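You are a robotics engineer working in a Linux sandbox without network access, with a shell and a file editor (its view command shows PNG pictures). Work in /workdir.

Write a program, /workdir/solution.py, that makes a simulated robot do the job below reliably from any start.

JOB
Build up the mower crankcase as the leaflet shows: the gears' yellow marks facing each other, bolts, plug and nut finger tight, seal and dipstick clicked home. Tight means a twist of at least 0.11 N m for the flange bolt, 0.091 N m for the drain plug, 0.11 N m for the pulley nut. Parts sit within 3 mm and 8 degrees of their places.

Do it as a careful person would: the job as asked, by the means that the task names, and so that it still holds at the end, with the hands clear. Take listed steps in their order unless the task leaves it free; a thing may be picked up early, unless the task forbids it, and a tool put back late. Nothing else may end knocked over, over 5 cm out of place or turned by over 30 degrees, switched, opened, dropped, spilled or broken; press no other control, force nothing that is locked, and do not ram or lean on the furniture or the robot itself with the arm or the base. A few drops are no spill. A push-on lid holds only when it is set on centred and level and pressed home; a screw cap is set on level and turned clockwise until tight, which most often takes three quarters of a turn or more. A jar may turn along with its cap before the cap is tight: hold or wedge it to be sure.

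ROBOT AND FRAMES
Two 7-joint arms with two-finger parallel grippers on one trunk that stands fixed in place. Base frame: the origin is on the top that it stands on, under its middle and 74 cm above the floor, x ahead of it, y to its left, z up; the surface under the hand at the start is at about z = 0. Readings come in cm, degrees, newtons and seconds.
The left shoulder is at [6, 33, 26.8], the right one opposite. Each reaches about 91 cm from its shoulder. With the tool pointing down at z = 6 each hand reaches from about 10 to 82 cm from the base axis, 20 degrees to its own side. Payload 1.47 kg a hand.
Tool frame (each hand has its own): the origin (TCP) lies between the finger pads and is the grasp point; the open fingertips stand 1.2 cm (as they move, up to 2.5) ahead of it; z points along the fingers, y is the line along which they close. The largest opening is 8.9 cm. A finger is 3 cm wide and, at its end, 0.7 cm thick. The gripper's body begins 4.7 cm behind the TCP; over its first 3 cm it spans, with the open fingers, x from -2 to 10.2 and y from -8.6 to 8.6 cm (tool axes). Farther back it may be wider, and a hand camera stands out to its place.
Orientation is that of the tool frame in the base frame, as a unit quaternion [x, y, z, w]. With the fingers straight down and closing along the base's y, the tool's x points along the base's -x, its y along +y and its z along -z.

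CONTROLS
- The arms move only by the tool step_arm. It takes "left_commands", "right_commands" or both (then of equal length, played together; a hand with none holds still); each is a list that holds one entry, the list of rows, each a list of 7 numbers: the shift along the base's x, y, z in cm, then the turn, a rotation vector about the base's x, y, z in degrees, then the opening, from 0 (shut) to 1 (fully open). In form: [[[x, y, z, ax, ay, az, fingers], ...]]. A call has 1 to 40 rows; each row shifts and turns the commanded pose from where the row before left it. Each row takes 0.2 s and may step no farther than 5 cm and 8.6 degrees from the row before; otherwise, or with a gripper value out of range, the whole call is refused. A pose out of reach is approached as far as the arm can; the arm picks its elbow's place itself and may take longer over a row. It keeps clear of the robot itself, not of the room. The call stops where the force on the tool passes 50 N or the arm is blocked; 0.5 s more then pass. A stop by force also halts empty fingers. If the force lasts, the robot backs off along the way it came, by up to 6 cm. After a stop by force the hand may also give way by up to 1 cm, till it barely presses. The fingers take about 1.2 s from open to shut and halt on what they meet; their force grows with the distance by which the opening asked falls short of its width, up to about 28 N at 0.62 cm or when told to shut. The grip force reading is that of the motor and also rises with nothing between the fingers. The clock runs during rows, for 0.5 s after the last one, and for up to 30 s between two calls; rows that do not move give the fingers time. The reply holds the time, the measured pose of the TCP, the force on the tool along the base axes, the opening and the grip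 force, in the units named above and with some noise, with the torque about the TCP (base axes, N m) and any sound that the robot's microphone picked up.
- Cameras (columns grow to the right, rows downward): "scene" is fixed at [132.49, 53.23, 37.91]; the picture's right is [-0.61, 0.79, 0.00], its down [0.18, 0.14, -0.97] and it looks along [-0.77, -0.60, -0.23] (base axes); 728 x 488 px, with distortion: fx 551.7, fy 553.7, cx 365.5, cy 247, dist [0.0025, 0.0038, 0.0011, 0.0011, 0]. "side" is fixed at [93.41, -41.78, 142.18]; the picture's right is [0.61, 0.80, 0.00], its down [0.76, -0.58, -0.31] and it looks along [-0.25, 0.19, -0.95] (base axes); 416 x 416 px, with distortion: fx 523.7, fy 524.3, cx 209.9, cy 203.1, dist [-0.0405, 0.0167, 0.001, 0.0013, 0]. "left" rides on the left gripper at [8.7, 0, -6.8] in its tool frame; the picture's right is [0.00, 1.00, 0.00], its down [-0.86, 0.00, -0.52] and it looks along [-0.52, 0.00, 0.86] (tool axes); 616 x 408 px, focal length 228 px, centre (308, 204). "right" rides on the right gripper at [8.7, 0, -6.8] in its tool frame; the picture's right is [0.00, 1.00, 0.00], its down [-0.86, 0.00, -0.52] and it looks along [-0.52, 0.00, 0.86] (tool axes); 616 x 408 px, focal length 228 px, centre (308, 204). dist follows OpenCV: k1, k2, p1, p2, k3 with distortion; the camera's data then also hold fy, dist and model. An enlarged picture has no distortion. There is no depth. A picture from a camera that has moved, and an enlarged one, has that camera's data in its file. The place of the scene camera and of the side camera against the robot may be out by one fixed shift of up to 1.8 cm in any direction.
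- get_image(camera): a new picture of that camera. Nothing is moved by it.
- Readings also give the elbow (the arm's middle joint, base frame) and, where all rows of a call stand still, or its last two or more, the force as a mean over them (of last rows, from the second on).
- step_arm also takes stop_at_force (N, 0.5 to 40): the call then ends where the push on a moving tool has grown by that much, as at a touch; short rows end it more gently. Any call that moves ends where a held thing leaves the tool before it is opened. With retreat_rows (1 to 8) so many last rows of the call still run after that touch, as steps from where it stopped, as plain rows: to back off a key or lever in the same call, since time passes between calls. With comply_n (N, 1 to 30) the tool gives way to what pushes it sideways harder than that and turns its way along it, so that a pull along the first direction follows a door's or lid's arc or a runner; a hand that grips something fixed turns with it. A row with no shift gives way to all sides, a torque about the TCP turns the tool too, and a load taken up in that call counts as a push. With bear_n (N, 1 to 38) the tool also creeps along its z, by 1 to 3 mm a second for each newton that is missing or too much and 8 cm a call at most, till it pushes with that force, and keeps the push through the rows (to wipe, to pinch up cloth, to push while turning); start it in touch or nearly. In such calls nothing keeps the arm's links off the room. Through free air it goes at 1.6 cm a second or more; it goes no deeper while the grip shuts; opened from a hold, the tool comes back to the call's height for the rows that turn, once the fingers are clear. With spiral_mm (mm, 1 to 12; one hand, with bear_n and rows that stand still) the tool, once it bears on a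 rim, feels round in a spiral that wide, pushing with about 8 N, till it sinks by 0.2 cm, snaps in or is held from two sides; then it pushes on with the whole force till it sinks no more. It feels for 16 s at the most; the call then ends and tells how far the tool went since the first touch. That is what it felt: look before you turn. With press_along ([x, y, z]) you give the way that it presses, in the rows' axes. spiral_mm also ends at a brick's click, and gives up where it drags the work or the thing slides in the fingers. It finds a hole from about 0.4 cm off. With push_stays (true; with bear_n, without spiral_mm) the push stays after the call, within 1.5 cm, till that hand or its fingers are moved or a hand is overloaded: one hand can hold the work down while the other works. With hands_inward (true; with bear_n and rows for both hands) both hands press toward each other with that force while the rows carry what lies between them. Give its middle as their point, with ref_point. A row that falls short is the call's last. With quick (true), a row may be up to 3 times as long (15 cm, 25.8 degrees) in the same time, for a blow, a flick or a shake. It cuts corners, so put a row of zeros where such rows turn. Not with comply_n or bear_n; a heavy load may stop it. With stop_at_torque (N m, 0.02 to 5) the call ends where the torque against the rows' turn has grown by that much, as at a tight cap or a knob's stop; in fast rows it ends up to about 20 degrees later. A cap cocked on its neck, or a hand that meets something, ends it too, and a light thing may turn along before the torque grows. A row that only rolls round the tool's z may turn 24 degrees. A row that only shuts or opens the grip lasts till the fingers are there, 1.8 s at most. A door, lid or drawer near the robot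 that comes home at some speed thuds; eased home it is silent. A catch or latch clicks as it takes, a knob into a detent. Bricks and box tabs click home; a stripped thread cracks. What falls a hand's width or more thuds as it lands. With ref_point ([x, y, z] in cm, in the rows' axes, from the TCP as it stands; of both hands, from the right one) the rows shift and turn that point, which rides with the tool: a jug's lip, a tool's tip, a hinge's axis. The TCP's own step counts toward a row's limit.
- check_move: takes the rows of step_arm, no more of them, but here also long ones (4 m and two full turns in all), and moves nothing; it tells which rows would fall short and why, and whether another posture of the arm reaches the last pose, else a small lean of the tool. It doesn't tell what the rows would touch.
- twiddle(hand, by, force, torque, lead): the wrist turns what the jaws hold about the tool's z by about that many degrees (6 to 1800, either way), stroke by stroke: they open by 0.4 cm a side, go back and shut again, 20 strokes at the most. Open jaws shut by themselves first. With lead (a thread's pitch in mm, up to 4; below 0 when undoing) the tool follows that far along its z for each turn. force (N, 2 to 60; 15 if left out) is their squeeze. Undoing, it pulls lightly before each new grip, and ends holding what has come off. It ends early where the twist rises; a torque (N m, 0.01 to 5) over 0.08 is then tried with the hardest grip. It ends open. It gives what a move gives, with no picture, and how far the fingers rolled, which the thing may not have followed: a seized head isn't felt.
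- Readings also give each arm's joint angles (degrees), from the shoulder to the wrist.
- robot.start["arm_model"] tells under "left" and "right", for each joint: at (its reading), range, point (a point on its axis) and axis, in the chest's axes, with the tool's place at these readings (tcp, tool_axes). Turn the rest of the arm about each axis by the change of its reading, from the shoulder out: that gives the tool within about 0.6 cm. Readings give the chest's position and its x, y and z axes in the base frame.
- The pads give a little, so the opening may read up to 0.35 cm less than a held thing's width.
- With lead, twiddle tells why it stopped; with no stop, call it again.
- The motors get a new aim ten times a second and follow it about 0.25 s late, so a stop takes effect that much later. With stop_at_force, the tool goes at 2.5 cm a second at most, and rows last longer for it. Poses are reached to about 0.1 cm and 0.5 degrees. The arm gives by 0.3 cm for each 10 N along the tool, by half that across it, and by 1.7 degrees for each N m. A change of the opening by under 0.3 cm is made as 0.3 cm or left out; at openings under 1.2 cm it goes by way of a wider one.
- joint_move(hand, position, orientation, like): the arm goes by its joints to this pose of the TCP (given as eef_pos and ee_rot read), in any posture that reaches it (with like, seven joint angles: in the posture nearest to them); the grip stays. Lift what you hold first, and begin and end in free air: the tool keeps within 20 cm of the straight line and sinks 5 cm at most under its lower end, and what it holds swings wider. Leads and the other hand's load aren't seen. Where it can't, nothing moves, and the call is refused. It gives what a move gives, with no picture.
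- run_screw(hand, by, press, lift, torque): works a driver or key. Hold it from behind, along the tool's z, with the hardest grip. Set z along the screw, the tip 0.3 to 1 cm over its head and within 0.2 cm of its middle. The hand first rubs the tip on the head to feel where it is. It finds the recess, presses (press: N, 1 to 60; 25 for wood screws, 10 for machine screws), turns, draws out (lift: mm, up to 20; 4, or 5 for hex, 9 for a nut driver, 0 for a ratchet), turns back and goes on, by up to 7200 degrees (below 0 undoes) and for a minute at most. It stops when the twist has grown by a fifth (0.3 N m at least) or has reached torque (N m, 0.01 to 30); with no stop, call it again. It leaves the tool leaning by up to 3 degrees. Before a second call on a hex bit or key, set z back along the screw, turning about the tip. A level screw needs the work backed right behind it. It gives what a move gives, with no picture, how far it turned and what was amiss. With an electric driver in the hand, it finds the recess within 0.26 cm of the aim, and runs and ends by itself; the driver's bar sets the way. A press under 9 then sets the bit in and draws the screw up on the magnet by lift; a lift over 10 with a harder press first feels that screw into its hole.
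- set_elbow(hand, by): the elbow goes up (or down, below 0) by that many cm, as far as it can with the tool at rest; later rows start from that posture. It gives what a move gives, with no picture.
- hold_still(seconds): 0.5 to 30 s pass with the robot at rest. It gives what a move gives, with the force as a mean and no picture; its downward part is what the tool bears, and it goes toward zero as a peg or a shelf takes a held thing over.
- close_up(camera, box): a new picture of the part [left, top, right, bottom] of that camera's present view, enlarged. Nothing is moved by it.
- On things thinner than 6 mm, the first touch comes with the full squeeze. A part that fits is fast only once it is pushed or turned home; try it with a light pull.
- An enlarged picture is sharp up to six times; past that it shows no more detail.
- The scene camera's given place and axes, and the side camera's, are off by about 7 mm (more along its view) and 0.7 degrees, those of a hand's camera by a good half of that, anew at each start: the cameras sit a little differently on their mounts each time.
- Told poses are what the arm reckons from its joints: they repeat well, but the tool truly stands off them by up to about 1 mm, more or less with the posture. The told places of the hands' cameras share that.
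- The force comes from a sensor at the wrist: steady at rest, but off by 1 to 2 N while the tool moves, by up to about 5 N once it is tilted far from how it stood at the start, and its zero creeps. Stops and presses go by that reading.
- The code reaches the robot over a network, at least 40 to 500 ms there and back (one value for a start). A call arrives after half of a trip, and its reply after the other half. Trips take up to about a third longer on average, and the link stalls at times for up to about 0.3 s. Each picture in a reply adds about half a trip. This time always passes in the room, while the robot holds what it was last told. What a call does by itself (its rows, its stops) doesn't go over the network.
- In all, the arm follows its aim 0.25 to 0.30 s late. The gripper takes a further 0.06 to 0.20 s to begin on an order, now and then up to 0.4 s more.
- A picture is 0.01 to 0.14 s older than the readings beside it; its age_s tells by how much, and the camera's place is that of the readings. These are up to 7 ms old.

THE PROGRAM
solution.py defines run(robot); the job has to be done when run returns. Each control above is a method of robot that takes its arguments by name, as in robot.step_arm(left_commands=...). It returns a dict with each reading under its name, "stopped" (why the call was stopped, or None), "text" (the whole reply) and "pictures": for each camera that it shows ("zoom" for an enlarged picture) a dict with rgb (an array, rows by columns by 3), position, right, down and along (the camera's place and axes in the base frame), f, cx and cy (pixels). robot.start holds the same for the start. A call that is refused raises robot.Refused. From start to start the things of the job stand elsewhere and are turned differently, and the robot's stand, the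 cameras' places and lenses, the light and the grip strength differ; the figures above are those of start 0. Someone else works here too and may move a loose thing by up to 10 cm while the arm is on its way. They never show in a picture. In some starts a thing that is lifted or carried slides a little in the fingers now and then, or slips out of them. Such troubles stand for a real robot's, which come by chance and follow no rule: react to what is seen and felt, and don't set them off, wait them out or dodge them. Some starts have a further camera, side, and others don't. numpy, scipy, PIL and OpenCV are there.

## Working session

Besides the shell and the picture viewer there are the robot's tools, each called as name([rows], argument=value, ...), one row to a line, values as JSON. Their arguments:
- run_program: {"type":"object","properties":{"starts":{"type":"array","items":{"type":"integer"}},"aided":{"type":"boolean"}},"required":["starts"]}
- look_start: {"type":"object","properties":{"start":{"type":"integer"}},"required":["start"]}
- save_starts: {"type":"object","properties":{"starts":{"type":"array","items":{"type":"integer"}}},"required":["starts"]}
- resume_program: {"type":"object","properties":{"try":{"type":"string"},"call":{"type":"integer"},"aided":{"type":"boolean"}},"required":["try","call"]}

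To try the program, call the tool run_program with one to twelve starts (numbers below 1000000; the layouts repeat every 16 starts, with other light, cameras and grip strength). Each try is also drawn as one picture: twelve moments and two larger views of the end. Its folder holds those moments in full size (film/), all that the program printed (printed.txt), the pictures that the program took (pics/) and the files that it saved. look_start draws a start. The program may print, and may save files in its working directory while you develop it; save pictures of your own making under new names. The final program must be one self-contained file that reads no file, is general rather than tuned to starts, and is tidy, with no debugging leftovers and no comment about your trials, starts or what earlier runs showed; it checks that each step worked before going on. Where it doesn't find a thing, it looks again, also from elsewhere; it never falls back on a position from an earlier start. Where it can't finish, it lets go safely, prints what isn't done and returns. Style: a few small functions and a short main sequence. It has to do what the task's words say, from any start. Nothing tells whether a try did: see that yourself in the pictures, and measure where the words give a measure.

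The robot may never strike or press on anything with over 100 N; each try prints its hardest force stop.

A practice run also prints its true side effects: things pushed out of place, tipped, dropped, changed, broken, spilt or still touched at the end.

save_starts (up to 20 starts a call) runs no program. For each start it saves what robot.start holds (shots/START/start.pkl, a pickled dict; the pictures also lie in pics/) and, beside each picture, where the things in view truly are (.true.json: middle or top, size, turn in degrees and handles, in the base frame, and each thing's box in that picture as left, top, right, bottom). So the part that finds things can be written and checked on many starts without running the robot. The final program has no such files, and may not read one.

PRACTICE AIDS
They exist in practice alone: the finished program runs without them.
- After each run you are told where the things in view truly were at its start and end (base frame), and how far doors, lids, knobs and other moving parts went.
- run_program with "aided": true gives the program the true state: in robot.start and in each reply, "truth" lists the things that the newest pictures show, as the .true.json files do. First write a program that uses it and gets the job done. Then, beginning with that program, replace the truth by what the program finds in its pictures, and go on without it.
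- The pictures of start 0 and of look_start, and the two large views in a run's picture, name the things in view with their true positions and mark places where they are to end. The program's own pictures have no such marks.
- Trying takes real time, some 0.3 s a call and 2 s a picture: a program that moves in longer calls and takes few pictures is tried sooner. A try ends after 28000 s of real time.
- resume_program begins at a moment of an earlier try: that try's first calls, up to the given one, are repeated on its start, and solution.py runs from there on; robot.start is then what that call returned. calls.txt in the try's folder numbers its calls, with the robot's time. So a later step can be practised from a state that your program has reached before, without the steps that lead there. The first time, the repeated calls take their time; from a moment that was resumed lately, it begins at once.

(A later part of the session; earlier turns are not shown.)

```bash
cd /workdir && cat src/e_hand.py src/f_bench.py
```

```text
# ---------------------------------------------------------------- hands and the room they need

FULL_GAP = 8.88


class Failure(Exception):
    """A step did not work; the message tells what was seen or felt."""


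class OutOfSight(Failure):
    """No camera can be brought to see a place."""


def fingertip(gap):
    """How far the fingertips stand ahead of the TCP at this opening."""
    return 5.5 * np.sqrt(1 - ((gap - 1.79) / 11) ** 2) - 3.0


def skin(x, y, z, spacing):
    """Points on the faces of the box with these ranges."""
    axes = [np.linspace(low, high, int(np.ceil(abs(high - low) / spacing)) + 1) for low, high in (x, y, z)]
    grid = np.stack(np.meshgrid(*axes, indexing='ij'), -1)
    outer = np.ones(grid.shape[:3], bool)
    outer[1:-1, 1:-1, 1:-1] = False
    return grid[outer]


PAD = np.vstack([skin((-1.25, 1.25), (0, 0.7), (-0.3, 0), 0.3), skin((-1.55, 1.55), (0, 0.7), (-3.9, -0.3), 0.35)])
FINGER = [PAD, skin((-0.9, 0.9), (0.7, 1.15), (-3.9, -0.9), 0.5), skin((-1.5, 1.5), (0.1, 1.7), (-5.2, -3.9), 0.6),
          skin((-1.5, 1.5), (0.1, 3.4), (-6.0, -5.2), 0.7), skin((-1.0, 1.0), (0.1, 4.4), (-8.0, -6.0), 0.8)]
BODY = np.vstack([skin((-2.3, 3.6), (-5.3, 5.3), (-8, -4.6), 0.8), skin((-6, 5), (-5.3, 5.3), (-28, -7.8), 1.5),
                  skin((7.5, 12), (-2.6, 2.6), (-11, -5.8), 1.0)])


def fingers(gap):
    """The pieces of both fingers, as points in the tool's frame."""
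    return [(piece + [0, gap / 2, fingertip(gap)]) * [1, side, 1] for side in (1, -1) for piece in FINGER]


def gripper(*gaps):
    return np.vstack([BODY, *(piece for gap in gaps for piece in fingers(gap))])


class Relief:
    """Height of whatever stands at each spot round the case."""
    CELL, CORNER = 0.1, np.array([-45, -75])

    def __init__(self, case):
        self.to_case = inv(case)
        x, y = np.mgrid[:800, :1500] * self.CELL + self.CORNER[:, None, None]
        self.height = np.clip((LEAFLET_FRONT + 1 - case[0, 3] - x) * 2.5, 0, 30) * (np.abs(y + case[1, 3]) < 28)
        self.height = self.height.astype('f4')
        for box in FITTINGS + CASE_BOXES[2:3]:
            self.add(box_corners(*box))
        self.add(rounded_box(5.42, 8.77, 2.87, RIM))
        self.add(rounded_box(4.7, 8.05, 2.15, 7.0), replace=True)
        for centre, steps in [*[(hole, [(1.1, RIM)]) for hole in BOLT_HOLES + DOWEL_HOLES],
                              (CRANK, CRANK_STEPS), (GOVERNOR_PIN, [(0.8, 7.6), (0.3, 10.25)])]:
            for radius, top in steps:
                self.add(ring(radius, top, *centre))

    def add(self, points, replace=False):
        """Raises the convex hull of the points (in the case's frame) to the highest of them."""
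        cells = np.int32((points[:, 1::-1] - self.CORNER[::-1]) / self.CELL + 0.5)
        (left, top), (right, bottom) = cells.min(0).clip(0), cells.max(0).clip(0) + 1
        height = self.height[top:bottom, left:right]
        inside = cv2.fillConvexPoly(np.zeros(height.shape, 'u1'), cv2.convexHull(cells - np.int32([left, top])), 1) > 0
        height[inside] = np.maximum(height[inside] * (not replace), points[:, 2].max())

    def with_parts(self, things):
        """A copy in which these things stand too."""
        relief = copy.copy(self)
        relief.height = self.height.copy()
        for thing in things:
            for piece in thing.part.pieces:
                relief.add(carry(self.to_case @ thing.pose, piece))
        return relief

    def above(self, points):
        """How high each of the points (in the base frame) is above what stands there."""
        x, y, z = np.moveaxis(carry(self.to_case, points) - [*self.CORNER, 0], -1, 0)
        return z - self.height[np.int32(x / self.CELL + 0.5).clip(0, 799), np.int32(y / self.CELL + 0.5).clip(0, 1499)]

    def clearance(self, pose, points):
        return self.above(carry(pose, points)).min()

    def leeway(self, pose, points):
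        """How far, up to 0.8, the points at this pose may stray sideways and stay clear; below 0 if they touch."""
        free = -1
        for reach in (0, 0.1, 0.2, 0.35, 0.55, 0.8):
            if min(self.clearance(shift(*reach * way) @ pose, points) for way in (X, Y, -X, -Y)) < 0.05:
                break
            free = reach
        return free

    def hidden(self, thing, eye):
        """The share of the thing's upper half that cannot be seen from eye."""
        tops = thing.points[thing.points[:, 2] > thing.middle[2]][::3]
        return (self.above(np.linspace(tops, eye[None], 60)[3:]) < 0).any(0).mean()

    def grown(self, margin):
        relief = copy.copy(self)
        relief.height = cv2.dilate(self.height, np.ones((2 * round(margin / self.CELL) + 1,) * 2))
        return relief


def downward(position, yaw, pitch=0.0):
    """Tool pose with the fingers down; at yaw 0 the camera is on the robot's side."""
    return shift(*position) @ turn(Z, yaw) @ turn(Y, 180 + pitch)


def strides(start, goal, pace):
    """Equal rows, of pace cm at most, that lead from one pose to the other."""
    step = offset(start, goal)
    count = int(max(norm(step[:3]) / pace, norm(step[3:]) / 8)) + 1
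    return [step / count] * count


class Hand:
    """One arm with its gripper and camera."""

    def __init__(self, robot, name, readings):
        self.robot, self.name, self.readings = robot, name, readings
        self.side = 1 if name == 'left' else -1
        self.model = {key: np.array(value) for key, value in robot.start['arm_model'][name].items()}
        self.aim, self.opening = self.pose, FULL_GAP
        self.camera, self.case, self.wood = CAMERA, None, None
        self.load = None

    @property
    def pose(self):
        return frame(self.reading('eef_pos'), Rotation.from_quat(self.reading('ee_rot')).as_matrix())

    @property
    def gap(self):
        return float(self.reading('finger_gap'))

    @property
    def held(self):
        """The pose of the held part."""
        return self.pose @ self.load.pose

    def reading(self, key):
        return np.array(self.readings[f'{self.name}_{key}'])

    def call(self, control, **arguments):
        reply = getattr(self.robot, control)(**arguments)
        self.readings.update(reply)
        if self.load and 'left the tool' in (reply['stopped'] or ''):
            name, self.load, self.aim = self.load.part.name, None, self.pose
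            raise Failure(f'the {name} slipped out of the fingers')
        return reply

    def forward(self, joints):
        """The tool's pose, and a point and the axis of each joint, at these joint angles."""
        chain, points, axes = shift(*self.robot.start['chest position']), [], []
        for point, axis, angle in zip(self.model['point'], self.model['axis'], joints - self.model['at']):
            points.append(carry(chain, point))
            axes.append(chain[:3, :3] @ axis)
            spin = turn(unit(axis), angle)
            chain = chain @ shift(*(point - spin[:3, :3] @ point)) @ spin
        return chain @ frame(self.model['tcp'], self.model['tool_axes'].T), np.array(points), np.array(axes)

    def joints_for(self, pose):
        """Joint angles that reach the pose with the elbow high and off the leaflet, or None."""
        bearing = heading(pose[:2, 3] - 20 * pose[:2, 2] - self.model['point'][0, :2])
        joints = np.array([-self.side * bearing, 20, 0, 85, 0, 75, 0])
        joints[6] = self.side * wrap(heading(self.forward(joints)[0][:3, 1]) - heading(pose[:3, 1])) * -1
        for _ in range(25):
            reached, points, axes = self.forward(joints)
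            error = offset(reached, pose) * [1, 1, 1, 0.35, 0.35, 0.35]
            if np.abs(error).max() < 0.03:
                joints[6] = wrap(joints[6])
                fits = joints[1] < (58.5 if joints[0] > -8 else 75) and joints[3] > 28 and abs(joints[6]) < 168
                return joints if fits and -90 < joints[5] < 170 and abs(joints[4]) < 165 else None
            slopes = np.vstack([np.cross(axes, reached[:3, 3] - points).T, 20 * axes.T]) * [1, 1, 0, 1, 1, 1, 1]
            step = np.degrees(slopes.T @ np.linalg.solve(slopes @ slopes.T + np.eye(6), error))
            joints = joints + step / max(1, np.abs(step).max() / 25)
        return None

    def points(self):
        """The gripper and what it holds, as points in the tool's frame."""
        return np.vstack([gripper(self.gap), *([self.load.points] if self.load else [])])

    def rows(self, rows, **options):
        """Plays rows of shifts and turns; tells why the call stopped, if it did."""
        for first in range(0, len(rows), 40):
            commands = [[*map(float, row), float(self.opening / FULL_GAP)] for row in rows[first:first + 40]]
            stopped = self.call('step_arm', **{f'{self.name}_commands': [commands]}, **options)['stopped']
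            if stopped or 'bear_n' in options:
                self.aim = self.pose
                return stopped
            for row in commands:
                self.aim = nudge(self.aim, row[:6])
        return None

    def move(self, goal, pace=4.0, rest=1, **options):
        """Straight to the goal, pace cm a row; tells why the call stopped, if it did."""
        return self.rows(strides(self.aim, goal, pace) + [np.zeros(6)] * rest, **options)

    def go(self, goal, pace=4.0, rest=1):
        stopped = self.move(goal, pace, rest)
        if stopped:
            raise Failure(f'the {self.name} arm stopped: {stopped}')

    def feel(self, goal, pace=0.45, force=6):
        """Slowly to the goal or to the first touch; tells how far from the goal it ended."""
        self.aim = self.pose
        self.move(goal, pace, stop_at_force=force)
        return norm(offset(self.pose, goal)[:3])

    def sink(self, distance, force=6):
        """Straight down by this far, or until it pushes with this force."""
        self.feel(shift(z=-distance) @ self.pose, 0.2, force)

    def rise(self, distance, pace=1.5):
        self.go(shift(z=distance) @ self.aim, pace, rest=0)

    def grip(self, opening):
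        self.opening = float(np.clip(opening, 0, FULL_GAP))
        self.rows([np.zeros(6)])

    def back_off(self, distance):
        self.go(self.aim @ shift(z=-distance), 1.5, rest=0)

    def swing(self, path, joints):
        """To the path's end by the joints or, where that is refused, along the path."""
        quaternion = Rotation.from_matrix(path[-1][:3, :3]).as_quat()
        try:
            stopped = self.call('joint_move', hand=self.name, position=path[-1][:3, 3].tolist(),
                                orientation=quaternion.tolist(), like=joints.tolist())['stopped']
            self.aim = self.pose if stopped else path[-1]
        except self.robot.Refused:
            stopped = self.rows([row for leg in zip([self.aim] + path, path) for row in strides(*leg, 4.0)])
        if stopped:
            raise Failure(f'the {self.name} arm stopped: {stopped}')

    def travel(self, goal, relief):
        """To the goal through free air: up as far as needed, across, and down."""
        points, now, relief = self.points(), self.aim, relief.grown(0.8)
        ends = [(now, self.reading('joint angles')), (goal, self.joints_for(goal))]
        for level in np.arange(min(now[2, 3], goal[2, 3]), 45, 2.0) if ends[1][1] is not None else ():
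            for k, pose in enumerate((now, goal)):
                raised = shift(z=max(level - pose[2, 3], 0)) @ pose
                joints = self.joints_for(raised)
                ends[k] = ends[k] if joints is None else (raised, joints)
            (start, first), (end, last) = ends
            path = [self.forward(joints)[0] for joints in np.linspace(first, last, 40)]
            if min(relief.clearance(pose, points) for pose in path) > 1.0:
                if start[2, 3] > now[2, 3] + 0.05:
                    self.go(start, rest=0)
                if np.abs(last - first).max() < 20:
                    self.go(end, rest=0)
                else:
                    self.swing(path[1:-1] + [end], last)
                return self.go(goal)
        raise Failure(f'the {self.name} arm finds no free way')

    def look(self, points=None, margin=0.6):
        """A picture from this hand, enlarged round the points (base frame) if any are given."""
        pose = self.pose @ self.camera
        if points is None:
            view = View(self.call('get_image', camera=self.name)['pictures'][self.name], pose)
        else:
            whole = self.robot.start['pictures'][self.name]
            local, size = carry(inv(pose), points), np.array(whole['rgb'].shape[1::-1])
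            pixels = [whole['cx'], whole['cy']] + whole['f'] * local[:, :2] / local[:, 2:].clip(1)
            half = np.maximum(np.ptp(pixels, axis=0) / 2 + margin * whole['f'] / local[:, 2].min(), size / 12)
            middle = np.clip((pixels.min(0) + pixels.max(0)) / 2, size / 12, size * 11 / 12)
            box = np.int32(np.clip([middle - half, middle + half], 0, size)).ravel().tolist()
            view = View(self.call('close_up', camera=self.name, box=box)['pictures']['zoom'], pose)
        for piece in fingers(self.gap):
            view.blind |= view.silhouette(carry(self.pose, piece), 2)
        view.wood = self.wood
        return view


# ---------------------------------------------------------------- the bench

class Bench:
    """Both hands, the case, the parts that lie about and those that are built in."""

    def __init__(self, robot):
        readings = dict(robot.start)
        self.hands = [Hand(robot, name, readings) for name in ('left', 'right')]
        self.case, self.loose, self.built = shift(50), [], []
        self.ground, self.strays = Relief(self.case), itertools.cycle((0, -3, 1.5))

    def relief(self, without=None):
        return self.ground.with_parts(thing for thing in self.loose + self.built if thing is not without)

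    def other(self, hand):
        return self.hands[hand is self.hands[0]]

    def park(self, hand):
        if hand.aim[1, 3] * hand.side < 47 or hand.aim[2, 3] < 25:
            hand.travel(downward((44, 48 * hand.side, 30), 180), self.relief())

    def bring(self, hand, goal):
        """Takes the hand to the goal after the other one has made room."""
        self.park(self.other(hand))
        hand.travel(goal, self.relief())

    def sight(self, hand, place):
        """The case's pose as it shows round this place from where the hand now stands."""
        top = ([Thing(Part('case', '', CASE, pieces=[CASE.marks[:, :3]]), self.case)]
               + [thing for thing in self.built if thing.part in (GASKET, COVER)])[-1]
        near = carry(top.pose, top.part.shape.marks[:, :3])
        view = hand.look(near[np.argsort(norm((near - place)[:, :2]))[:len(near) // 3]], 0.3)
        if hand.load:
            view.blind |= view.silhouette(carry(hand.pose, hand.load.points), 3)
        expected = hand.case @ inv(self.case) @ top.pose
        seen, score = fit(top.part.shape, expected, [view], (.1, .1, .02, 0, 0, .1), shift(*place))
        return seen @ inv(expected) @ hand.case if score > 0.4 else hand.case

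    def get_bearings(self):
        """Finds the case and, on it, how each camera really sits on its hand."""
        for hand in self.hands:
            self.bring(hand, downward((44, 5 * hand.side, 32), 180, 15))
            view = hand.look(box_corners(50, 0, 12, 24, 0) + RIM * Z)
            case = scan(CASE, [shift(50) @ turn(Z, yaw) for yaw in range(-12, 13, 3)], view, 16, 0.3)[0]
            views = [(hand.pose, view)]
            for place, yaw in (((0, 0, 24), 90), ((0, 0, 24), 270), ((-3, 20 * hand.side, 28), 180)):
                self.bring(hand, downward(carry(case, place), yaw))
                views.append((hand.pose, hand.look(carry(case, CASE.marks[:, :3]), 1.5)))
            hand.camera, hand.case, error = calibrate(views, case)
            if error > 1.5:
                raise Failure('the crankcase was not found')
            self.case, self.ground = hand.case, Relief(hand.case)

    def survey(self):
        """Looks the whole board over, each time from other places, and notes where the loose parts lie."""
        views, board = [], carry(self.case, np.mgrid[-15:16, -40:41, 1:2].reshape(3, -1).T)
        stray = next(self.strays)
        for hand in sorted(self.hands, key=lambda hand: abs(hand.aim[1, 3])):
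            tiles = []
            for x, y in ((11, 11), (-8, 11), (-8, 35), (10, 35)):
                middle = carry(self.case, (x + stray, (y + stray) * hand.side, 0))
                self.bring(hand, downward(middle + (-7, 0, 32), 180, 15))
                tiles.append(hand.look(box_corners(*middle[:2], 12, 15, 0), 0))
            wood = [view.sample(tints(view), view.project(board[view.shows(board)])[None])[0] for view in tiles]
            for view in tiles:
                view.wood = hand.wood = np.median(np.vstack(wood), 0)
            views += tiles
        wanted = [part for part in KIT if sum(thing.part is part for thing in self.built) < part.count]
        self.loose = inventory(views, self.case, wanted)

    def viewpoints(self, thing):
        """A hand and two poses for it, from which its camera sees the thing from above and aslant."""
        relief, around, open_hand = self.relief(), self.relief(thing), gripper(FULL_GAP)
        for height, hiding in itertools.product(np.arange(6, 25, 2) + 1.5 * thing.part.radius, (0.1, 0.4)):
            for hand in sorted(self.hands, key=lambda hand: -hand.side * thing.middle[1]):
                now = heading(-hand.aim[:3, 0])
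                for yaw in sorted(range(0, 360, 30), key=lambda yaw: abs(wrap(yaw - now))):
                    aslant = downward(thing.middle + height * Z, yaw)
                    poses = [aslant @ turn(Y, 10) @ shift(-8), aslant]
                    if all(relief.clearance(pose, open_hand) > 2 and strain(hand, pose) < np.inf
                           and around.hidden(thing, (pose @ hand.camera)[:3, 3]) < hiding for pose in poses):
                        return hand, poses
        raise OutOfSight(f'no hand gets near the {thing.part.name}')

    def regard(self, thing, margin):
        """Two close views of the thing, and the hand that took them."""
        hand, poses = self.viewpoints(thing)
        views = []
        for pose in poses:
            self.bring(hand, pose)
            views.append(hand.look(thing.points, margin))
        return hand, views

    def inspect(self, thing):
        """Replaces a loose thing by what a close look from two sides shows there, if anything."""
        try:
            hand, views = self.regard(thing, 2.5)
        except OutOfSight:
            return None
        finally:
            self.loose.remove(thing)
        masks = free_colours(views[0], self.case, [other for other in self.loose if other.part not in SMALL])
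        seen = [found for part in (SMALL if thing.vague else [thing.part])
                for found in candidates(part, views, masks[part.colour], hand.case, thing.pose)]
        seen = [found for found in seen if norm((found.middle - thing.middle)[:2]) < 2.5 and found.score > 0.33]
        if seen:
            best = max(seen, key=lambda found: found.score - 0.03 * norm((found.middle - thing.middle)[:2]))
            self.loose = [other for other in self.loose if not other.same(best)] + [best]
            return best
        return None

    def find(self, part):
        """A loose part of this kind, freshly seen, with its neighbours known."""
        for _ in range(3):
            while True:
                likely = [thing for thing in self.loose if (part in SMALL if thing.vague else thing.part is part)]
                if not likely:
                    break
                found = self.inspect(max(likely, key=lambda thing: thing.score))
                if found and found.part is part:
                    for other in [other for other in self.loose if other.vague and other.gap_to(found) < 2.5]:
                        if other in self.loose:
                            self.inspect(other)
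                    return min((thing for thing in self.loose if thing.part is part and not thing.vague),
                               key=lambda thing: norm(thing.middle - found.middle))
            self.survey()
        raise Failure(f'the {part.name} is nowhere to be seen')
```

```bash
cd /workdir && cat src/g_grasps.py src/h_handling.py
```

```text
# ---------------------------------------------------------------- grasps

class Grasp:
    """Where the tool stands in a part's frame, the width that it closes on, and how poor a hold that is."""

    def __init__(self, tool, width, cost=0.0):
        self.tool, self.width, self.cost = tool, width, cost


ROUND, FLATS = range(0, 360, 15), range(0, 360, 60)
# From above: the width, the lowest and the highest place for the fingertips, and the tool's yaws.
HANDLES = {
    CRANK_GEAR: (2.9, 1.1, 1.3, ROUND), CAMSHAFT: (1.4, 4.2, 4.8, ROUND), SPOOL: (1.24, 0.5, 1.0, ROUND),
    GOVERNOR_GEAR: (3.9, 0.25, 0.5, np.arange(0, 360, 22.5)), THRUST_WASHER: (3.4, -0.3, 0.08, ROUND),
    BEARING: (4.0, 0.6, 0.75, ROUND), DOWEL: (1.0, 1.5, 1.8, ROUND), COVER: (4.4, 2.0, 2.3, (0, 180)),
    BOLT: (1.3, 2.9, 3.05, FLATS), SEAL: (3.2, 0.4, 0.55, ROUND), DIPSTICK: (2.0, 4.5, 5.0, ROUND),
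    PLUG: (1.6, 1.25, 1.5, FLATS), PULLEY: (5.4, 0.15, 1.3, ROUND), PULLEY_WASHER: (2.96, -0.2, 0.08, ROUND),
    NUT: (1.64, 0.3, 0.55, FLATS)}
# By the lower end, which leaves the top to the other hand: the width and how far up the pads may come.
STEMS = {BOLT: (0.76, 2.45), DOWEL: (1.0, 1.2), DIPSTICK: (0.4, 3.25), PLUG: (0.94, 0.78), SPOOL: (1.8, 0.7)}


def top_grasps(part):
    width, lowest, highest, yaws = HANDLES[part]
    for yaw, share in itertools.product(yaws, (0, 0.5, 1)):
        tips = lowest + share * (highest - lowest)
        yield Grasp(downward((*(CRANK if part is COVER else (0, 0)), tips + fingertip(width)), yaw), width, 0.6 * share)


def stem_grasps(thing):
    """Grasps by the lower end of a part that lies on its side, with its top away from the camera, or on its head."""
    width, station = STEMS[thing.part]
    for flip in [np.eye(4)] + [thing.part.flip] * (thing.part is DOWEL):
        pose = thing.pose @ flip
        lean = tilt(pose)
        for yaw in ROUND if lean > 150 else ():
            yield Grasp(flip @ turn(Z, yaw) @ shift(z=station - fingertip(width)), width)
        for angle, depth in itertools.product({max(lean, 72), 72, 81, 90, 100, 110}, (0.8, 0.6, 0.45, 0.3, 0.2)):
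            margin = 1.55 + thing.part.radius * abs(np.tan(np.radians(angle - 90)))
            if abs(angle - lean) < 35 and angle < 115:
                tool = downward((0, 0, station), heading(-pose[2, :2]), -angle)
                yield Grasp(flip @ tool @ shift(margin, 0, depth - fingertip(width)), width,
                            0.01 * abs(angle - 90) + 0.005 * abs(angle - lean) + 0.25 / depth)


def loose_grasps(thing):
    """Any grasps from above on two spots that face each other, good enough to lay a part elsewhere."""
    along, points = heading(thing.pose[:3, 2]), thing.points
    for yaw, slide, depth in itertools.product(ROUND, np.arange(-2.5, 2.6, 0.5), (0.55, 0.8, 1.1, 1.4, 1.8)):
        tool = downward((*thing.middle[:2], points[:, 2].max() - depth), along + yaw) @ shift(slide)
        local = carry(inv(tool), points)
        held = local[(np.abs(local[:, 0]) < 1.55) & (local[:, 2] < 0)]
        if len(held) < 10:
            continue
        one, other = (held[side * held[:, 1] > (side * held[:, 1]).max() - 0.04].mean(0) for side in (1, -1))
        (x, y, z), (dx, width, dz) = (one + other) / 2, one - other
        if np.hypot(dx, dz) < 0.15 * width < 1.1 and abs(x) < 1.3 and z < -0.2:
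            cost = 0.006 * abs(wrap(yaw, 180)) + 0.2 * abs(x) - 0.2 / z + 0.1 * width
            yield Grasp(inv(thing.pose) @ tool @ shift(0, y, -fingertip(width)), width, cost)


def strain(hand, pose):
    """How awkward it is for the arm to stand here and a little higher; infinite if it cannot."""
    joints = hand.joints_for(pose)
    if joints is None or hand.joints_for(shift(z=5) @ pose) is None:
        return np.inf
    return 0.02 * max(joints[1] - 45, 0) + 0.002 * abs(joints[6]) + 0.02 * max(abs(joints[6]) - 150, 0)


def pick_options(bench, thing, grasps, hands):
    """The grasps that have room round the thing, each with a hand and an opening, the best first."""
    relief, options = bench.relief(thing), []
    for grasp in grasps:
        pose = thing.pose @ grasp.tool
        for spare in (1.4, 0.9, 0.5):
            room = relief.leeway(pose, gripper(grasp.width + spare, grasp.width)) if tilt(pose) > 130 else -1
            if room >= 0:
                options.append((grasp.cost + 0.12 / (min(room, spare / 2) + 0.04), grasp, grasp.width + spare))
    best = {}
    for cost, grasp, opening in sorted(options, key=lambda option: option[0]):
        best.setdefault(grasp, (cost, opening))
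    options = [(cost + strain(hand, thing.pose @ grasp.tool), hand, grasp, opening)
               for grasp, (cost, opening) in itertools.islice(best.items(), 80) for hand in hands]
    return sorted((option for option in options if option[0] < np.inf), key=lambda option: option[0])


def placing(bench, hand, seat, grasp):
    """The best way for this hand to seat a part held so: its cost, the part's pose, and how far it has to drop."""
    relief, points, options = bench.relief().grown(0.1), gripper(grasp.width + 0.6, grasp.width), []
    for pose in seat.poses(hand.case):
        tool = pose @ grasp.tool
        drop = max(0.1 - relief.clearance(tool, points), 0)
        if drop < seat.drop:
            room = relief.leeway(shift(z=drop) @ tool, points)
            options.append((drop + 0.1 / (room + 0.1) + strain(hand, shift(z=drop) @ tool), pose, drop))
    return min(options, key=lambda option: option[0], default=(np.inf, None, 0))


# ---------------------------------------------------------------- picking, passing on, laying down

def measure(hand):
    """Finds how the held part now lies in the fingers."""
    part, tool = hand.load.part, hand.pose
    view = hand.look(carry(tool, hand.load.points), 0.9)
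    pose, pads = hand.held, tool @ shift(z=fingertip(hand.gap) - 0.4)
    if part.period == 60:
        pose = orient(part, fit(part.shape, pose, [view], (.1, .05, .15, 1, 3, 3), pads)[0], [view])
    near = fit(part.shape, pose, [view], (.08, .05, .15, 1.5, 3, 3), pads)
    far = fit(part.shape, pose, [view], (.25, .1, .5, 4, 10, 6), pads, searches=2)
    pose, score = far if far[1] > near[1] + 0.04 else near
    if score < 0.3:
        raise Failure(f'the {part.name} is not seen in the fingers')
    hand.load = Thing(part, inv(tool) @ (orient(part, pose, [view]) if part.flat else pose), score)


def close_on(hand, thing, width):
    """Shuts the fingers; the rubber seal is only pinched, so that it stays round."""
    hand.grip(width - 0.4 if thing.part is SEAL else 0)
    gap = hand.gap
    if not max(0.85 * width - 0.35, 0.08) < gap < 1.17 * width + 0.3:
        hand.grip(gap + 1)
        raise Failure(f'the fingers closed to {gap:.2f} cm on the {thing.part.name}')
    hand.load = Thing(thing.part, inv(hand.pose) @ thing.pose)


def release(hand, spare=0.7):
    hand.load = None
    hand.grip(hand.gap + spare)


def confirm(hand, thing):
    """A last look at a thing that is about to be taken; it may have been moved."""
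    view = hand.look(thing.points, 1.2)
    pose, score = fit(thing.part.shape, thing.pose, [view], (.12, .12, .03, .5, .5, 1.5))
    if score < 0.35 or norm(offset(thing.pose, pose)[:3]) > 0.5:
        raise Failure(f'the {thing.part.name} is not where it was seen')
    thing.pose = pose


def reach_for(hand, thing, grasp):
    if hand.feel(thing.pose @ grasp.tool) > 0.25:
        raise Failure(f'the fingers met something on the way to the {thing.part.name}')


def approach(bench, thing, hand, grasp, opening):
    hand.grip(opening)
    bench.bring(hand, thing.pose @ grasp.tool @ shift(z=-3.5))
    if bench.relief(thing).hidden(thing, (hand.pose @ hand.camera)[:3, 3]) < 0.35:
        confirm(hand, thing)
    reach_for(hand, thing, grasp)


def pick(bench, thing, hand, grasp, opening):
    approach(bench, thing, hand, grasp, opening)
    close_on(hand, thing, grasp.width)
    bench.loose.remove(thing)
    hand.go(shift(z=4) @ hand.aim, 0.8)


def taking(giver, part, outward):
    """The best grasp by the top, the camera outward, on a part that the giver holds by its stem."""
    def cost(grasp):
        x, _, z = carry(inv(giver) @ part.pose @ grasp.tool, np.vstack(fingers(grasp.width)[::len(FINGER)])).T
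        room = max(-1.55 - x[z < 2.6].max(initial=-9), z.min() - 2.5)
        return grasp.cost + 10 * max(0.25 - room, 0) - 5 * (part.pose @ grasp.tool)[:3, 0] @ outward
    return min(top_grasps(part.part), key=cost)


def meeting(bench, giver, taker):
    """Where to pass a part held by its stem, both hands leaning alike: the giver's pose and the taker's outside."""
    relief, lean = bench.relief().grown(1), (180 - tilt(giver.load.pose)) / 2
    outward = turn(X, taker.side * -lean)[:3, 1] * taker.side
    for y, z, x in itertools.product(np.array([20, 26, -20, -26]) * giver.side, (9, 12, 15, 18, 22, 27, 32), (0, -5, 5)):
        pose = shift(*carry(bench.case, (x, y, z))) @ turn(X, -giver.side * lean) @ downward((0, 0, 0), -90 * giver.side)
        part = Thing(giver.load.part, pose @ giver.load.pose)
        stand = part.pose @ taking(pose, part, outward).tool
        if all(relief.clearance(at, gripper(3)) > 2 and strain(hand, at) < 0.7
               for hand, at in ((giver, pose), (taker, stand), (taker, stand @ shift(z=-10)))):
            return pose, outward
    raise Failure('the hands find no place to meet')


def pass_on(bench, giver):
    """The other hand takes the part by its top; gives that hand."""
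    taker, part = bench.other(giver), giver.load.part
    if giver.load.pose[0, 2] > 0.5:
        giver.load.pose = giver.load.pose @ part.flip
    measure(giver)
    pose, outward = meeting(bench, giver, taker)
    bench.bring(giver, pose)
    thing = Thing(part, giver.held)
    grasp = taking(giver.pose, thing, outward)
    taker.grip(grasp.width + 2)
    taker.travel(thing.pose @ grasp.tool @ shift(z=-10), bench.relief())
    measure(giver)
    thing.pose = taker.case @ inv(giver.case) @ giver.held
    taker.go(thing.pose @ grasp.tool @ shift(z=-3), 2)
    view, pads = taker.look(thing.points, 1.2), taker.case @ inv(giver.case) @ giver.pose
    for piece in fingers(giver.gap)[::len(FINGER)]:
        view.blind |= view.silhouette(carry(pads, piece), 2) & ~view.silhouette(thing.points[-len(thing.points) // 2:])
    for spread in ((.15, .15, .15, 1, 3, 1), (.1, .1, .1, 2, 2, 2)):
        thing.pose = fit(part.shape, orient(part, thing.pose, [view]), [view], spread, frame(thing.middle, pads[:3, :3]))[0]
    grasp = taking(pads, thing, outward)
    taker.go(thing.pose @ grasp.tool @ shift(z=-2), 1, rest=0)
    reach_for(taker, thing, grasp)
    close_on(taker, thing, grasp.width)
    release(giver, 1.8)
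    giver.back_off(9)
    taker.back_off(3)
    return taker


def lay_down(bench, hand):
    """Lays the held part where both hands reach it: upright if it can stand, else with its top towards the robot."""
    part, relief, options = hand.load.part, bench.relief().grown(1), []
    for yaw, pitch in itertools.product(range(0, 360, 30), (0, -20, 20, -35, 35, -50, 50)):
        pose = downward((0, 0, 0), yaw, pitch) @ hand.load.pose
        lies = part in STEMS and (tilt(hand.load.pose) < 160 or part in (BOLT, DIPSTICK, PLUG))
        cost = abs(pitch) + 0.2 * abs(wrap(heading(pose[:3, 2]) - 180)) if lies else min(tilt(pose), 180 - tilt(pose))
        options.append((cost + 0.1 * abs(wrap(yaw - 180)), yaw, pitch))
    spots = [carry(bench.case, (x, y * side, 0))
             for x in np.arange(-10, 11, 2.5) for y in np.arange(17, 38, 2.5) for side in (1, -1)]
    for (_, yaw, pitch), spot in itertools.product(sorted(options), sorted(spots, key=lambda at: norm(at - 47 * X))):
        pose = downward(spot, yaw, pitch)
        pose = shift(z=BOARD + 0.03 - carry(pose, hand.points())[:, 2].min()) @ pose
        thing = Thing(part, pose @ hand.load.pose)
        around = np.vstack([ring(share * (part.shape.size / 2 + 0.5), BOARD, *thing.middle[:2])[::10]
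                            for share in (0.5, 1)])
        if (relief.clearance(pose, hand.points()) > 0 and abs(relief.above(around)).max() < 0.1
                and strain(hand, pose) < 0.8):
            bench.bring(hand, shift(z=2) @ pose)
            hand.feel(shift(z=-0.2) @ pose, 0.25)
            release(hand, 1.5)
            hand.rise(5)
            thing.vague = part in SMALL
            bench.loose.append(thing)
            return
    raise Failure(f'there is no room to lay the {part.name} down')


def fetch(bench, seat):
    """Picks a part for the seat; gives the hand that holds it by its top, or None if it had to be laid better first."""
    thing = bench.find(seat.part)
    if seat.part in (DOWEL, NUT) and tilt(thing.pose) > 90:
        thing.pose = thing.pose @ seat.part.flip
    if tilt(thing.pose) < 48:
        options = pick_options(bench, thing, top_grasps(seat.part), bench.hands)[:160 // len(seat.yaws)]
        costs = [cost + placing(bench, hand, seat, grasp)[0] for cost, hand, grasp, _ in options]
        if min(costs, default=np.inf) < np.inf:
            _, hand, grasp, opening = options[np.argmin(costs)]
            pick(bench, thing, hand, grasp, opening)
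            return hand
    elif seat.part in STEMS:
        givers = [bench.other(hand) for hand in bench.hands
                  if placing(bench, hand, seat, next(top_grasps(seat.part)))[0] < np.inf]
        for _, hand, grasp, opening in pick_options(bench, thing, stem_grasps(thing), givers):
            pick(bench, thing, hand, grasp, opening)
            return pass_on(bench, hand)
    for _, hand, grasp, opening in pick_options(bench, thing, loose_grasps(thing), bench.hands):
        pick(bench, thing, hand, grasp, opening)
        return lay_down(bench, hand)
    raise Failure(f'the fingers have no room at the {seat.part.name}')
```

```bash
cd /workdir && cat src/i_gasket.py src/j_building.py src/z_main.py; cat dev/fp.py dev/e9.py
```

```text
# ---------------------------------------------------------------- the gasket, which may only be held by its faces

HOOK_PITCH, HOOK_GAP = 36, 1.0


def edge_grip(end, roll, pitch=0, gap=0.2):
    """The tool, in the gasket's frame, with its lower pad at the lower edge of an end band."""
    return (turn(Z, end) @ shift(y=-8.77) @ turn(X, -90 - pitch)
            @ shift(0, -gap / 2, 0.45 - fingertip(gap)) @ turn(Z, roll))


def take_gasket(bench, seat):
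    """Slides one finger under an end of the gasket that stands free, shuts on its faces and lifts it level."""
    thing, options = bench.find(GASKET), []
    relief = bench.relief(thing)
    for hand, end, roll in itertools.product(bench.hands, (0, 180), (0, 180)):
        hooked = thing.pose @ edge_grip(end, roll, HOOK_PITCH, HOOK_GAP)
        room = relief.leeway(shift(z=0.15) @ hooked, gripper(HOOK_GAP))
        cost = min(strain(hand, shift(z=1) @ pose @ edge_grip(end, roll)) for pose in seat.poses(hand.case))
        if room >= 0.2:
            options.append((cost + strain(hand, hooked) - room - 0.2 * hooked[0, 0], hand, end, roll))
    cost, hand, end, roll = min(options, key=lambda option: option[0], default=(np.inf, None, 0, 0))
    if cost == np.inf:
        raise Failure('no finger gets under the gasket')
    inward = (thing.pose @ turn(Z, end))[:3, 1] * [1, 1, 0]
    hand.grip(HOOK_GAP)
    bench.bring(hand, shift(*3 * Z - 1.5 * inward) @ thing.pose @ edge_grip(end, roll, HOOK_PITCH, HOOK_GAP))
    confirm(hand, thing)
    hooked = thing.pose @ edge_grip(end, roll, HOOK_PITCH, HOOK_GAP)
    hand.feel(shift(*0.4 * Z - 1.2 * inward) @ hooked)
    hand.feel(shift(*-0.2 * Z - 1.2 * inward) @ hooked, 0.1, 3)
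    higher = hand.pose[2, 3] + 0.07 - hooked[2, 3]
    hand.feel(shift(*higher * Z + (0.1 - 1.4 * higher) * inward) @ hooked, 0.3)
    hand.opening = 0
    hand.rows([np.r_[-0.07 * Z, 0, 0, 0]] * 3 + [np.zeros(6)] * 2)
    hand.go(shift(z=6) @ thing.pose @ edge_grip(end, roll), 0.4)
    if hand.gap < 0.08:
        raise Failure('the fingers missed the gasket')
    hand.load = Thing(GASKET, inv(edge_grip(end, roll)))
    bench.loose.remove(thing)
    return hand


def greenness(pose, view):
    """The share of the gasket's band that looks green if it lies at this pose."""
    band = carry(pose, dotted(rounded_box(5.06, 8.41, 2.5, 0.2), 0.3)[:, :3])
    return view.sample(np.float32(colours(view)['green']), view.project(band[view.shows(band)])[None]).mean()


def watch(hand, watcher):
    """Finds how the gasket lies in the fingers with the other hand's camera."""
    tool = watcher.case @ inv(hand.case) @ hand.pose
    view = watcher.look(carry(tool, hand.load.points), 1.5)
    fits = [fit(GASKET.shape, tool @ hand.load.pose, [view], (size, .05, size, 1, 6 * size, .5), tool, 2)
            for size in (0.15, 0.4, 0.8)]
    pose, score = max(fits, key=lambda found: found[1] + greenness(found[0], view))
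    if score < 0.35 or greenness(pose, view) < 0.6:
        raise Failure('the gasket is not seen in the fingers')
    hand.load = Thing(GASKET, inv(tool) @ pose, score)


def lay_gasket(bench, hand, seat):
    """Sets the gasket on the dowels, its far end on the rim, and draws the lower finger out."""
    watcher = bench.other(hand)
    pose = min(seat.poses(hand.case), key=lambda pose: strain(hand, shift(z=1) @ pose @ inv(hand.load.pose)))
    tool = pose @ inv(hand.load.pose)
    pose = shift(z=0.47) @ nudge(pose, np.r_[0, 0, 0, 2.5 * np.cross(Z, tool[:3, 2])])
    bench.bring(hand, shift(z=seat.top + 1.5 - RIM) @ tool)
    seat.served = True
    hand.feel(shift(z=1.6) @ pose @ inv(hand.load.pose))
    watcher.travel(downward(carry(bench.case, (-7, 0, 28)), 180, 15), bench.relief())
    for height in (1.3, 0):
        watch(hand, watcher)
        hand.feel(shift(z=height) @ pose @ inv(hand.load.pose), 0.15, 4)
    release(hand, 0.35)
    hand.back_off(4)
    bench.park(watcher)


# ---------------------------------------------------------------- building in

class Seat:
    """Where a part belongs.

    entry: the height at which it starts to meet its mate. top: the height at which it is clear of everything.
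    free: the height down to which it goes before it has to be pressed or screwed. lead: its thread's pitch in mm.
    yaws: the turns in which it may sit. drop: how far it may slide down by itself where the hand cannot follow.
    """

    def __init__(self, part, place, z, entry, top=None, free=None, lead=0, yaws=range(0, 360, 30), drop=0.5):
        self.part, self.place, self.entry, self.top = part, np.array([*place, z]), entry, top or entry
        self.free, self.lead, self.yaws, self.drop = free or z, lead, yaws, drop
        self.served, self.fast = False, free is None

    def poses(self, case):
        return [case @ shift(*self.place) @ turn(Z, yaw) for yaw in self.yaws]


SHAFT_END = CRANK_STEPS[-1][1]
SEATS = [
    Seat(CRANK_GEAR, CRANK, 7.63, 9.4, SHAFT_END, yaws=[0], drop=2),
    Seat(CAMSHAFT, CAM_BORE, 4.95, 6.8, 7.2, yaws=[0]),
    Seat(GOVERNOR_GEAR, GOVERNOR_PIN, 7.6, 10.25, yaws=np.arange(0, 360, 22.5)),
    Seat(SPOOL, GOVERNOR_PIN, 9.0, 10.25),
    Seat(THRUST_WASHER, CRANK, 9.43, 13.5, SHAFT_END, drop=1.5),
    Seat(BEARING, CRANK, 9.63, 13.5, SHAFT_END),
    *[Seat(DOWEL, hole, 8.3, RIM) for hole in DOWEL_HOLES],
    Seat(GASKET, (0, 0), RIM, 10.7, SHAFT_END, yaws=[0, 180]),
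    Seat(COVER, (0, 0), LID, 11.0, SHAFT_END, yaws=[0]),
    *[Seat(BOLT, hole, 8.7, 11.28, free=9.5, lead=1.25) for hole in BOLT_HOLES],
    Seat(SEAL, CRANK, 12.13, 13.5, SHAFT_END, free=12.7),
    Seat(DIPSTICK, DIPSTICK_HOLE, 7.74, 11.78, free=8.4),
    Seat(PLUG, DRAIN_HOLE, 11.13, 12.03, free=11.8, lead=1.25),
    Seat(PULLEY, CRANK, 13.5, 15.5, SHAFT_END, yaws=[0]),
    Seat(PULLEY_WASHER, CRANK, 15.5, SHAFT_END),
    Seat(NUT, CRANK, 15.8, SHAFT_END, free=16.8, lead=1.5)]
TIGHT_FITS = (BEARING, DOWEL)
TWIST = 0.18


def line_up(bench, hand, seat):
    """Brings the held part to just over its mate; gives the height to which the hand can take it."""
    measure(hand)
    _, pose, drop = placing(bench, hand, seat, Grasp(inv(hand.load.pose), hand.gap + 0.2))
    if pose is None:
        raise Failure(f'the {seat.part.name} lies badly in the fingers')
    bench.bring(hand, shift(z=seat.top + 0.9 - pose[2, 3]) @ pose @ inv(hand.load.pose))
    seat.served = True
    measure(hand)
    lowest = max(seat.free, pose[2, 3] + drop)
    pose = bench.sight(hand, pose[:3, 3]) @ inv(hand.case) @ pose
    for height in sorted({seat.top + 0.25, seat.entry + 0.6, seat.entry + 0.2}, reverse=True):
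        if lowest < height < hand.held[2, 3] - 0.2:
            hand.feel(shift(z=height - pose[2, 3]) @ pose @ inv(hand.load.pose))
    return lowest


def lower(hand, seat, lowest):
    """Takes the held part down, feeling round where it stands on a rim; tells whether it got there."""
    for force in (5, 6, 20, 38) if seat.part in TIGHT_FITS else (5, 6, 12):
        beyond = 0.03 * force if lowest == seat.free else 0
        hand.sink(hand.held[2, 3] - lowest + beyond, force)
        if hand.held[2, 3] < lowest + (0.05 if seat.part in TIGHT_FITS else 0.2):
            break
        if force < 7 and not (seat.part in TIGHT_FITS and hand.held[2, 3] < seat.entry - 0.35):
            hand.rows([np.zeros(6)] * 3, bear_n=8, spiral_mm=3, press_along=[0, 0, -1])
    measure(hand)
    return hand.held[2, 3] < max(lowest + 0.25, seat.entry - 0.6 if seat.part in TIGHT_FITS else 0)


def screw_in(hand, seat):
    """Turns the part between the fingers until it is tight."""
    hand.load = None
    for _ in range(3):
        reply = hand.call('twiddle', hand=hand.name, by=1800, force=15, torque=TWIST, lead=seat.lead)
        hand.aim, hand.opening = hand.pose, hand.gap
        seat.fast = 'rose to the torque' in reply['text']
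        if seat.fast or reply['stopped']:
            break


def deliver(bench, seat):
    """Fetches the part and leaves it in its seat."""
    if seat.part is GASKET:
        return lay_gasket(bench, take_gasket(bench, seat), seat)
    hand = fetch(bench, seat) or fetch(bench, seat)
    if hand is None:
        raise Failure(f'the {seat.part.name} lies badly')
    for _ in range(3):
        if lower(hand, seat, line_up(bench, hand, seat)):
            screw_in(hand, seat) if seat.lead else release(hand)
            return hand.rise(4)
        hand.rise(seat.top + 1.5 - hand.held[2, 3], 0.5)
    raise Failure(f'the {seat.part.name} does not go in')


def examine(bench, seat):
    """The part as it is seen in its seat, or None."""
    part = seat.part
    hand, views = bench.regard(Thing(part, seat.poses(bench.case)[0]), 2)
    seen, pose = [], seat.poses(hand.case)[0]
    for height in np.arange(0, seat.entry + 0.4 - pose[2, 3], 0.4):
        guess = shift(z=height) @ pose
        found, score = fit(part.shape, orient(part, guess, views) if part.period == 60 else guess, views,
                           (.05, .05, .2, 2, 2, 3))
        found = orient(part, found, views) if part.mark else found
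        seen.append(Thing(part, bench.case @ inv(hand.case) @ found, score - 0.02 * height))
    best = max(seen, key=lambda thing: thing.score)
    if part is GASKET and greenness(hand.case @ inv(bench.case) @ best.pose, views[0]) < 0.5:
        return None
    return best if best.score > 0.35 else None


def is_home(bench, seat, thing):
    errors = [offset(pose, thing.pose) for pose in seat.poses(bench.case)]
    x, y, z, *_, yaw = min(errors, key=lambda error: abs(error[5]))
    return (seat.fast and np.hypot(x, y) < 0.25 and abs(z) < 0.15 and (len(seat.yaws) > 2 or abs(yaw) < 7)
            and np.radians(tilt(thing.pose)) * seat.part.radius < 0.15)


# For pressing with the fingertips: the opening and the places on the part's top.
PRESSES = {GOVERNOR_GEAR: (1.2, [(0, 0)]), GASKET: (1.3, DOWEL_HOLES), COVER: (3.4, [CRANK])}


def press(bench, seat, thing, force):
    """Pushes the part down with the fingertips, leaning the hand where the shaft's end would meet its palm."""
    gap, places = PRESSES.get(seat.part, (2.3 if tuple(seat.place[:2]) == CRANK else 0, [(0, 0)]))
    relief, points = bench.relief(), gripper(gap)
    for place in places:
        top = carry(bench.case, seat.place + [*place, seat.part.height])
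        poses = [downward(top, yaw, pitch) @ shift(1.25 * np.sign(pitch), 0, -fingertip(gap))
                 for yaw in range(0, 360, 30) for pitch in (0, 34)]
        options = [(strain(hand, pose) + 0.02 * (180 - tilt(pose)), hand, pose) for pose in poses
                   if relief.clearance(shift(z=0.15) @ pose, points) > 0 for hand in bench.hands]
        cost, hand, pose = min(options, key=lambda option: option[0], default=(np.inf, None, None))
        if cost == np.inf:
            raise Failure(f'there is no room to press the {seat.part.name}')
        pose, above = hand.case @ inv(bench.case) @ pose, thing.points[:, 2].max() - top[2] + 1
        hand.grip(gap)
        bench.bring(hand, shift(z=max(above, seat.top + 1 - top[2])) @ pose)
        hand.feel(shift(z=above - 0.5) @ pose)
        hand.sink(above + 0.03 * force, force)
        seat.fast = seat.fast or hand.pose[2, 3] < pose[2, 3] + 0.2
        hand.rise(max(4, seat.top + 1 - top[2]))


def tighten(bench, seat, thing):
    for _, hand, grasp, opening in pick_options(bench, thing, top_grasps(seat.part), bench.hands):
        approach(bench, Thing(seat.part, hand.case @ inv(bench.case) @ thing.pose), hand, grasp, opening)
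        screw_in(hand, seat)
        return hand.rise(4)
    raise Failure(f'the fingers have no room at the {seat.part.name}')


# ---------------------------------------------------------------- the job

def recover(bench):
    """After a failure: both hands draw back, and what they hold is laid down."""
    for hand in bench.hands:
        hand.aim = hand.pose
        if hand.load and hand.gap < 0.08:
            hand.load = None
        if hand.pose[2, 3] < 24:
            hand.move(hand.aim @ shift(z=-4) if tilt(hand.aim) < 150 else shift(z=4) @ hand.aim, 1.0)
    for hand in bench.hands:
        if hand.load:
            lay_down(bench, hand)


def install(bench, seat):
    """Builds one part in and goes on with it until it is seen to be home."""
    forces, trouble = itertools.chain([40 if seat.free > seat.place[2] else 15], itertools.repeat(40)), None
    for _ in range(10):
        try:
            if trouble:
                trouble = recover(bench)
            if not seat.served:
                deliver(bench, seat)
            thing = examine(bench, seat)
            if thing is None:
                seat.served = False
            elif is_home(bench, seat, thing):
                return bench.built.append(thing)
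            elif seat.lead:
                tighten(bench, seat, thing)
            else:
                press(bench, seat, thing, next(forces))
        except Failure as failure:
            trouble, seat.served = True, seat.served and not any(hand.load for hand in bench.hands)
            print(f'{failure}; trying again')
    raise Failure(f'the {seat.part.name} could not be built in')


def run(robot):
    bench = Bench(robot)
    try:
        bench.get_bearings()
        bench.survey()
        for seat in SEATS:
            install(bench, seat)
    except Failure as failure:
        print(f'Stopped: {failure}. Not done:', ', '.join(seat.part.name for seat in SEATS[len(bench.built):]))
        recover(bench)
    for hand in bench.hands:
        bench.park(hand)
FP={0: [50.7, 9.1, 29.3, 34.6, -30.6, 33.4], 1: [35.9, 15.7, 35.5, 37.3, -11.8, 32.1], 2: [37.2, 12.2, 33.6, 35.3, -16.9, 35.6], 3: [43.0, 17.0, 30.3, 35.0, -17.5, 35.6], 4: [36.0, 15.3, 31.5, 35.8, -16.0, 35.9], 5: [38.6, 6.7, 35.2, 32.6, -21.8, 37.2], 6: [33.6, 20.1, 37.9, 36.5, -14.4, 34.2], 7: [41.2, 21.0, 32.4, 36.5, -14.2, 31.7], 8: [37.6, 10.9, 34.2, 37.7, -26.8, 35.0], 9: [38.4, 7.9, 32.8, 36.9, -27.9, 36.8], 10: [40.2, 22.9, 28.6, 38.0, -9.4, 36.5], 11: [42.6, 18.0, 29.0, 35.9, -15.8, 37.3], 12: [40.5, 22.5, 30.8, 55.0, -33.1, 30.8], 13: [37.3, 12.1, 34.4, 37.1, -12.7, 38.0], 14: [31.8, 4.4, 38.6, 41.4, -34.3, 30.9], 15: [46.2, 2.3, 32.8, 37.0, -27.8, 33.2]}
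def layout(robot): return min(FP,key=lambda k:norm(np.array(FP[k])-np.r_[robot.start['left_eef_pos'],robot.start['right_eef_pos']]))
_examine, _lower, _recover, _press, _lay = examine, lower, recover, press, lay_down
def examine(bench, seat):
    t = _examine(bench, seat)
    say(' EXAMINE', seat.part.name, t and (show(inv(bench.case) @ shift(*-bench.case[:3, :3] @ seat.place) @ t.pose), round(t.score, 2), is_home(bench, seat, t)))
    return t
def lower(hand, seat, lowest):
    say(' LOWER from', show(hand.held), 'to', round(lowest, 2)); r = _lower(hand, seat, lowest); say(' LOWERED', r, show(hand.held)); return r
def press(bench, seat, thing, force):
    say(' PRESS', force); _press(bench, seat, thing, force); say(' PRESSED', seat.fast)
def lay_down(bench, hand):
    say(' LAY DOWN', hand.load.part.name); return _lay(bench, hand)
def print(*a): say('FAIL', *a)
def run(robot):
    say('layout', layout(robot)); b = Bench(robot); bad = []
    try:
        b.get_bearings(); b.survey()
    except Exception:
        say(traceback.format_exc()); _print(traceback.format_exc()[-300:]); return
    for k, seat in enumerate(SEATS):
        say('STEP', k, seat.part.name, 'call', COUNT['call'], 't', b.hands[0].readings['time_s'])
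        keep(kind='state', step=k, call=COUNT['call'], case=b.case, hands=[(h.camera, h.case, h.wood, h.aim, h.opening) for h in b.hands],
             things=[[(t.part.name, t.pose, t.score, t.vague) for t in g] for g in (b.loose, b.built)])
        try: install(b, seat)
        except Exception as e:
            say('GAVE UP', traceback.format_exc() if not isinstance(e, Failure) else e); bad.append(k)
            if len(bad) > 3: break
            try: recover(b)
            except Exception: say('FAIL2', traceback.format_exc()); break
    _print('bad', bad, 'last', k)
    for h in b.hands: b.park(h)
```

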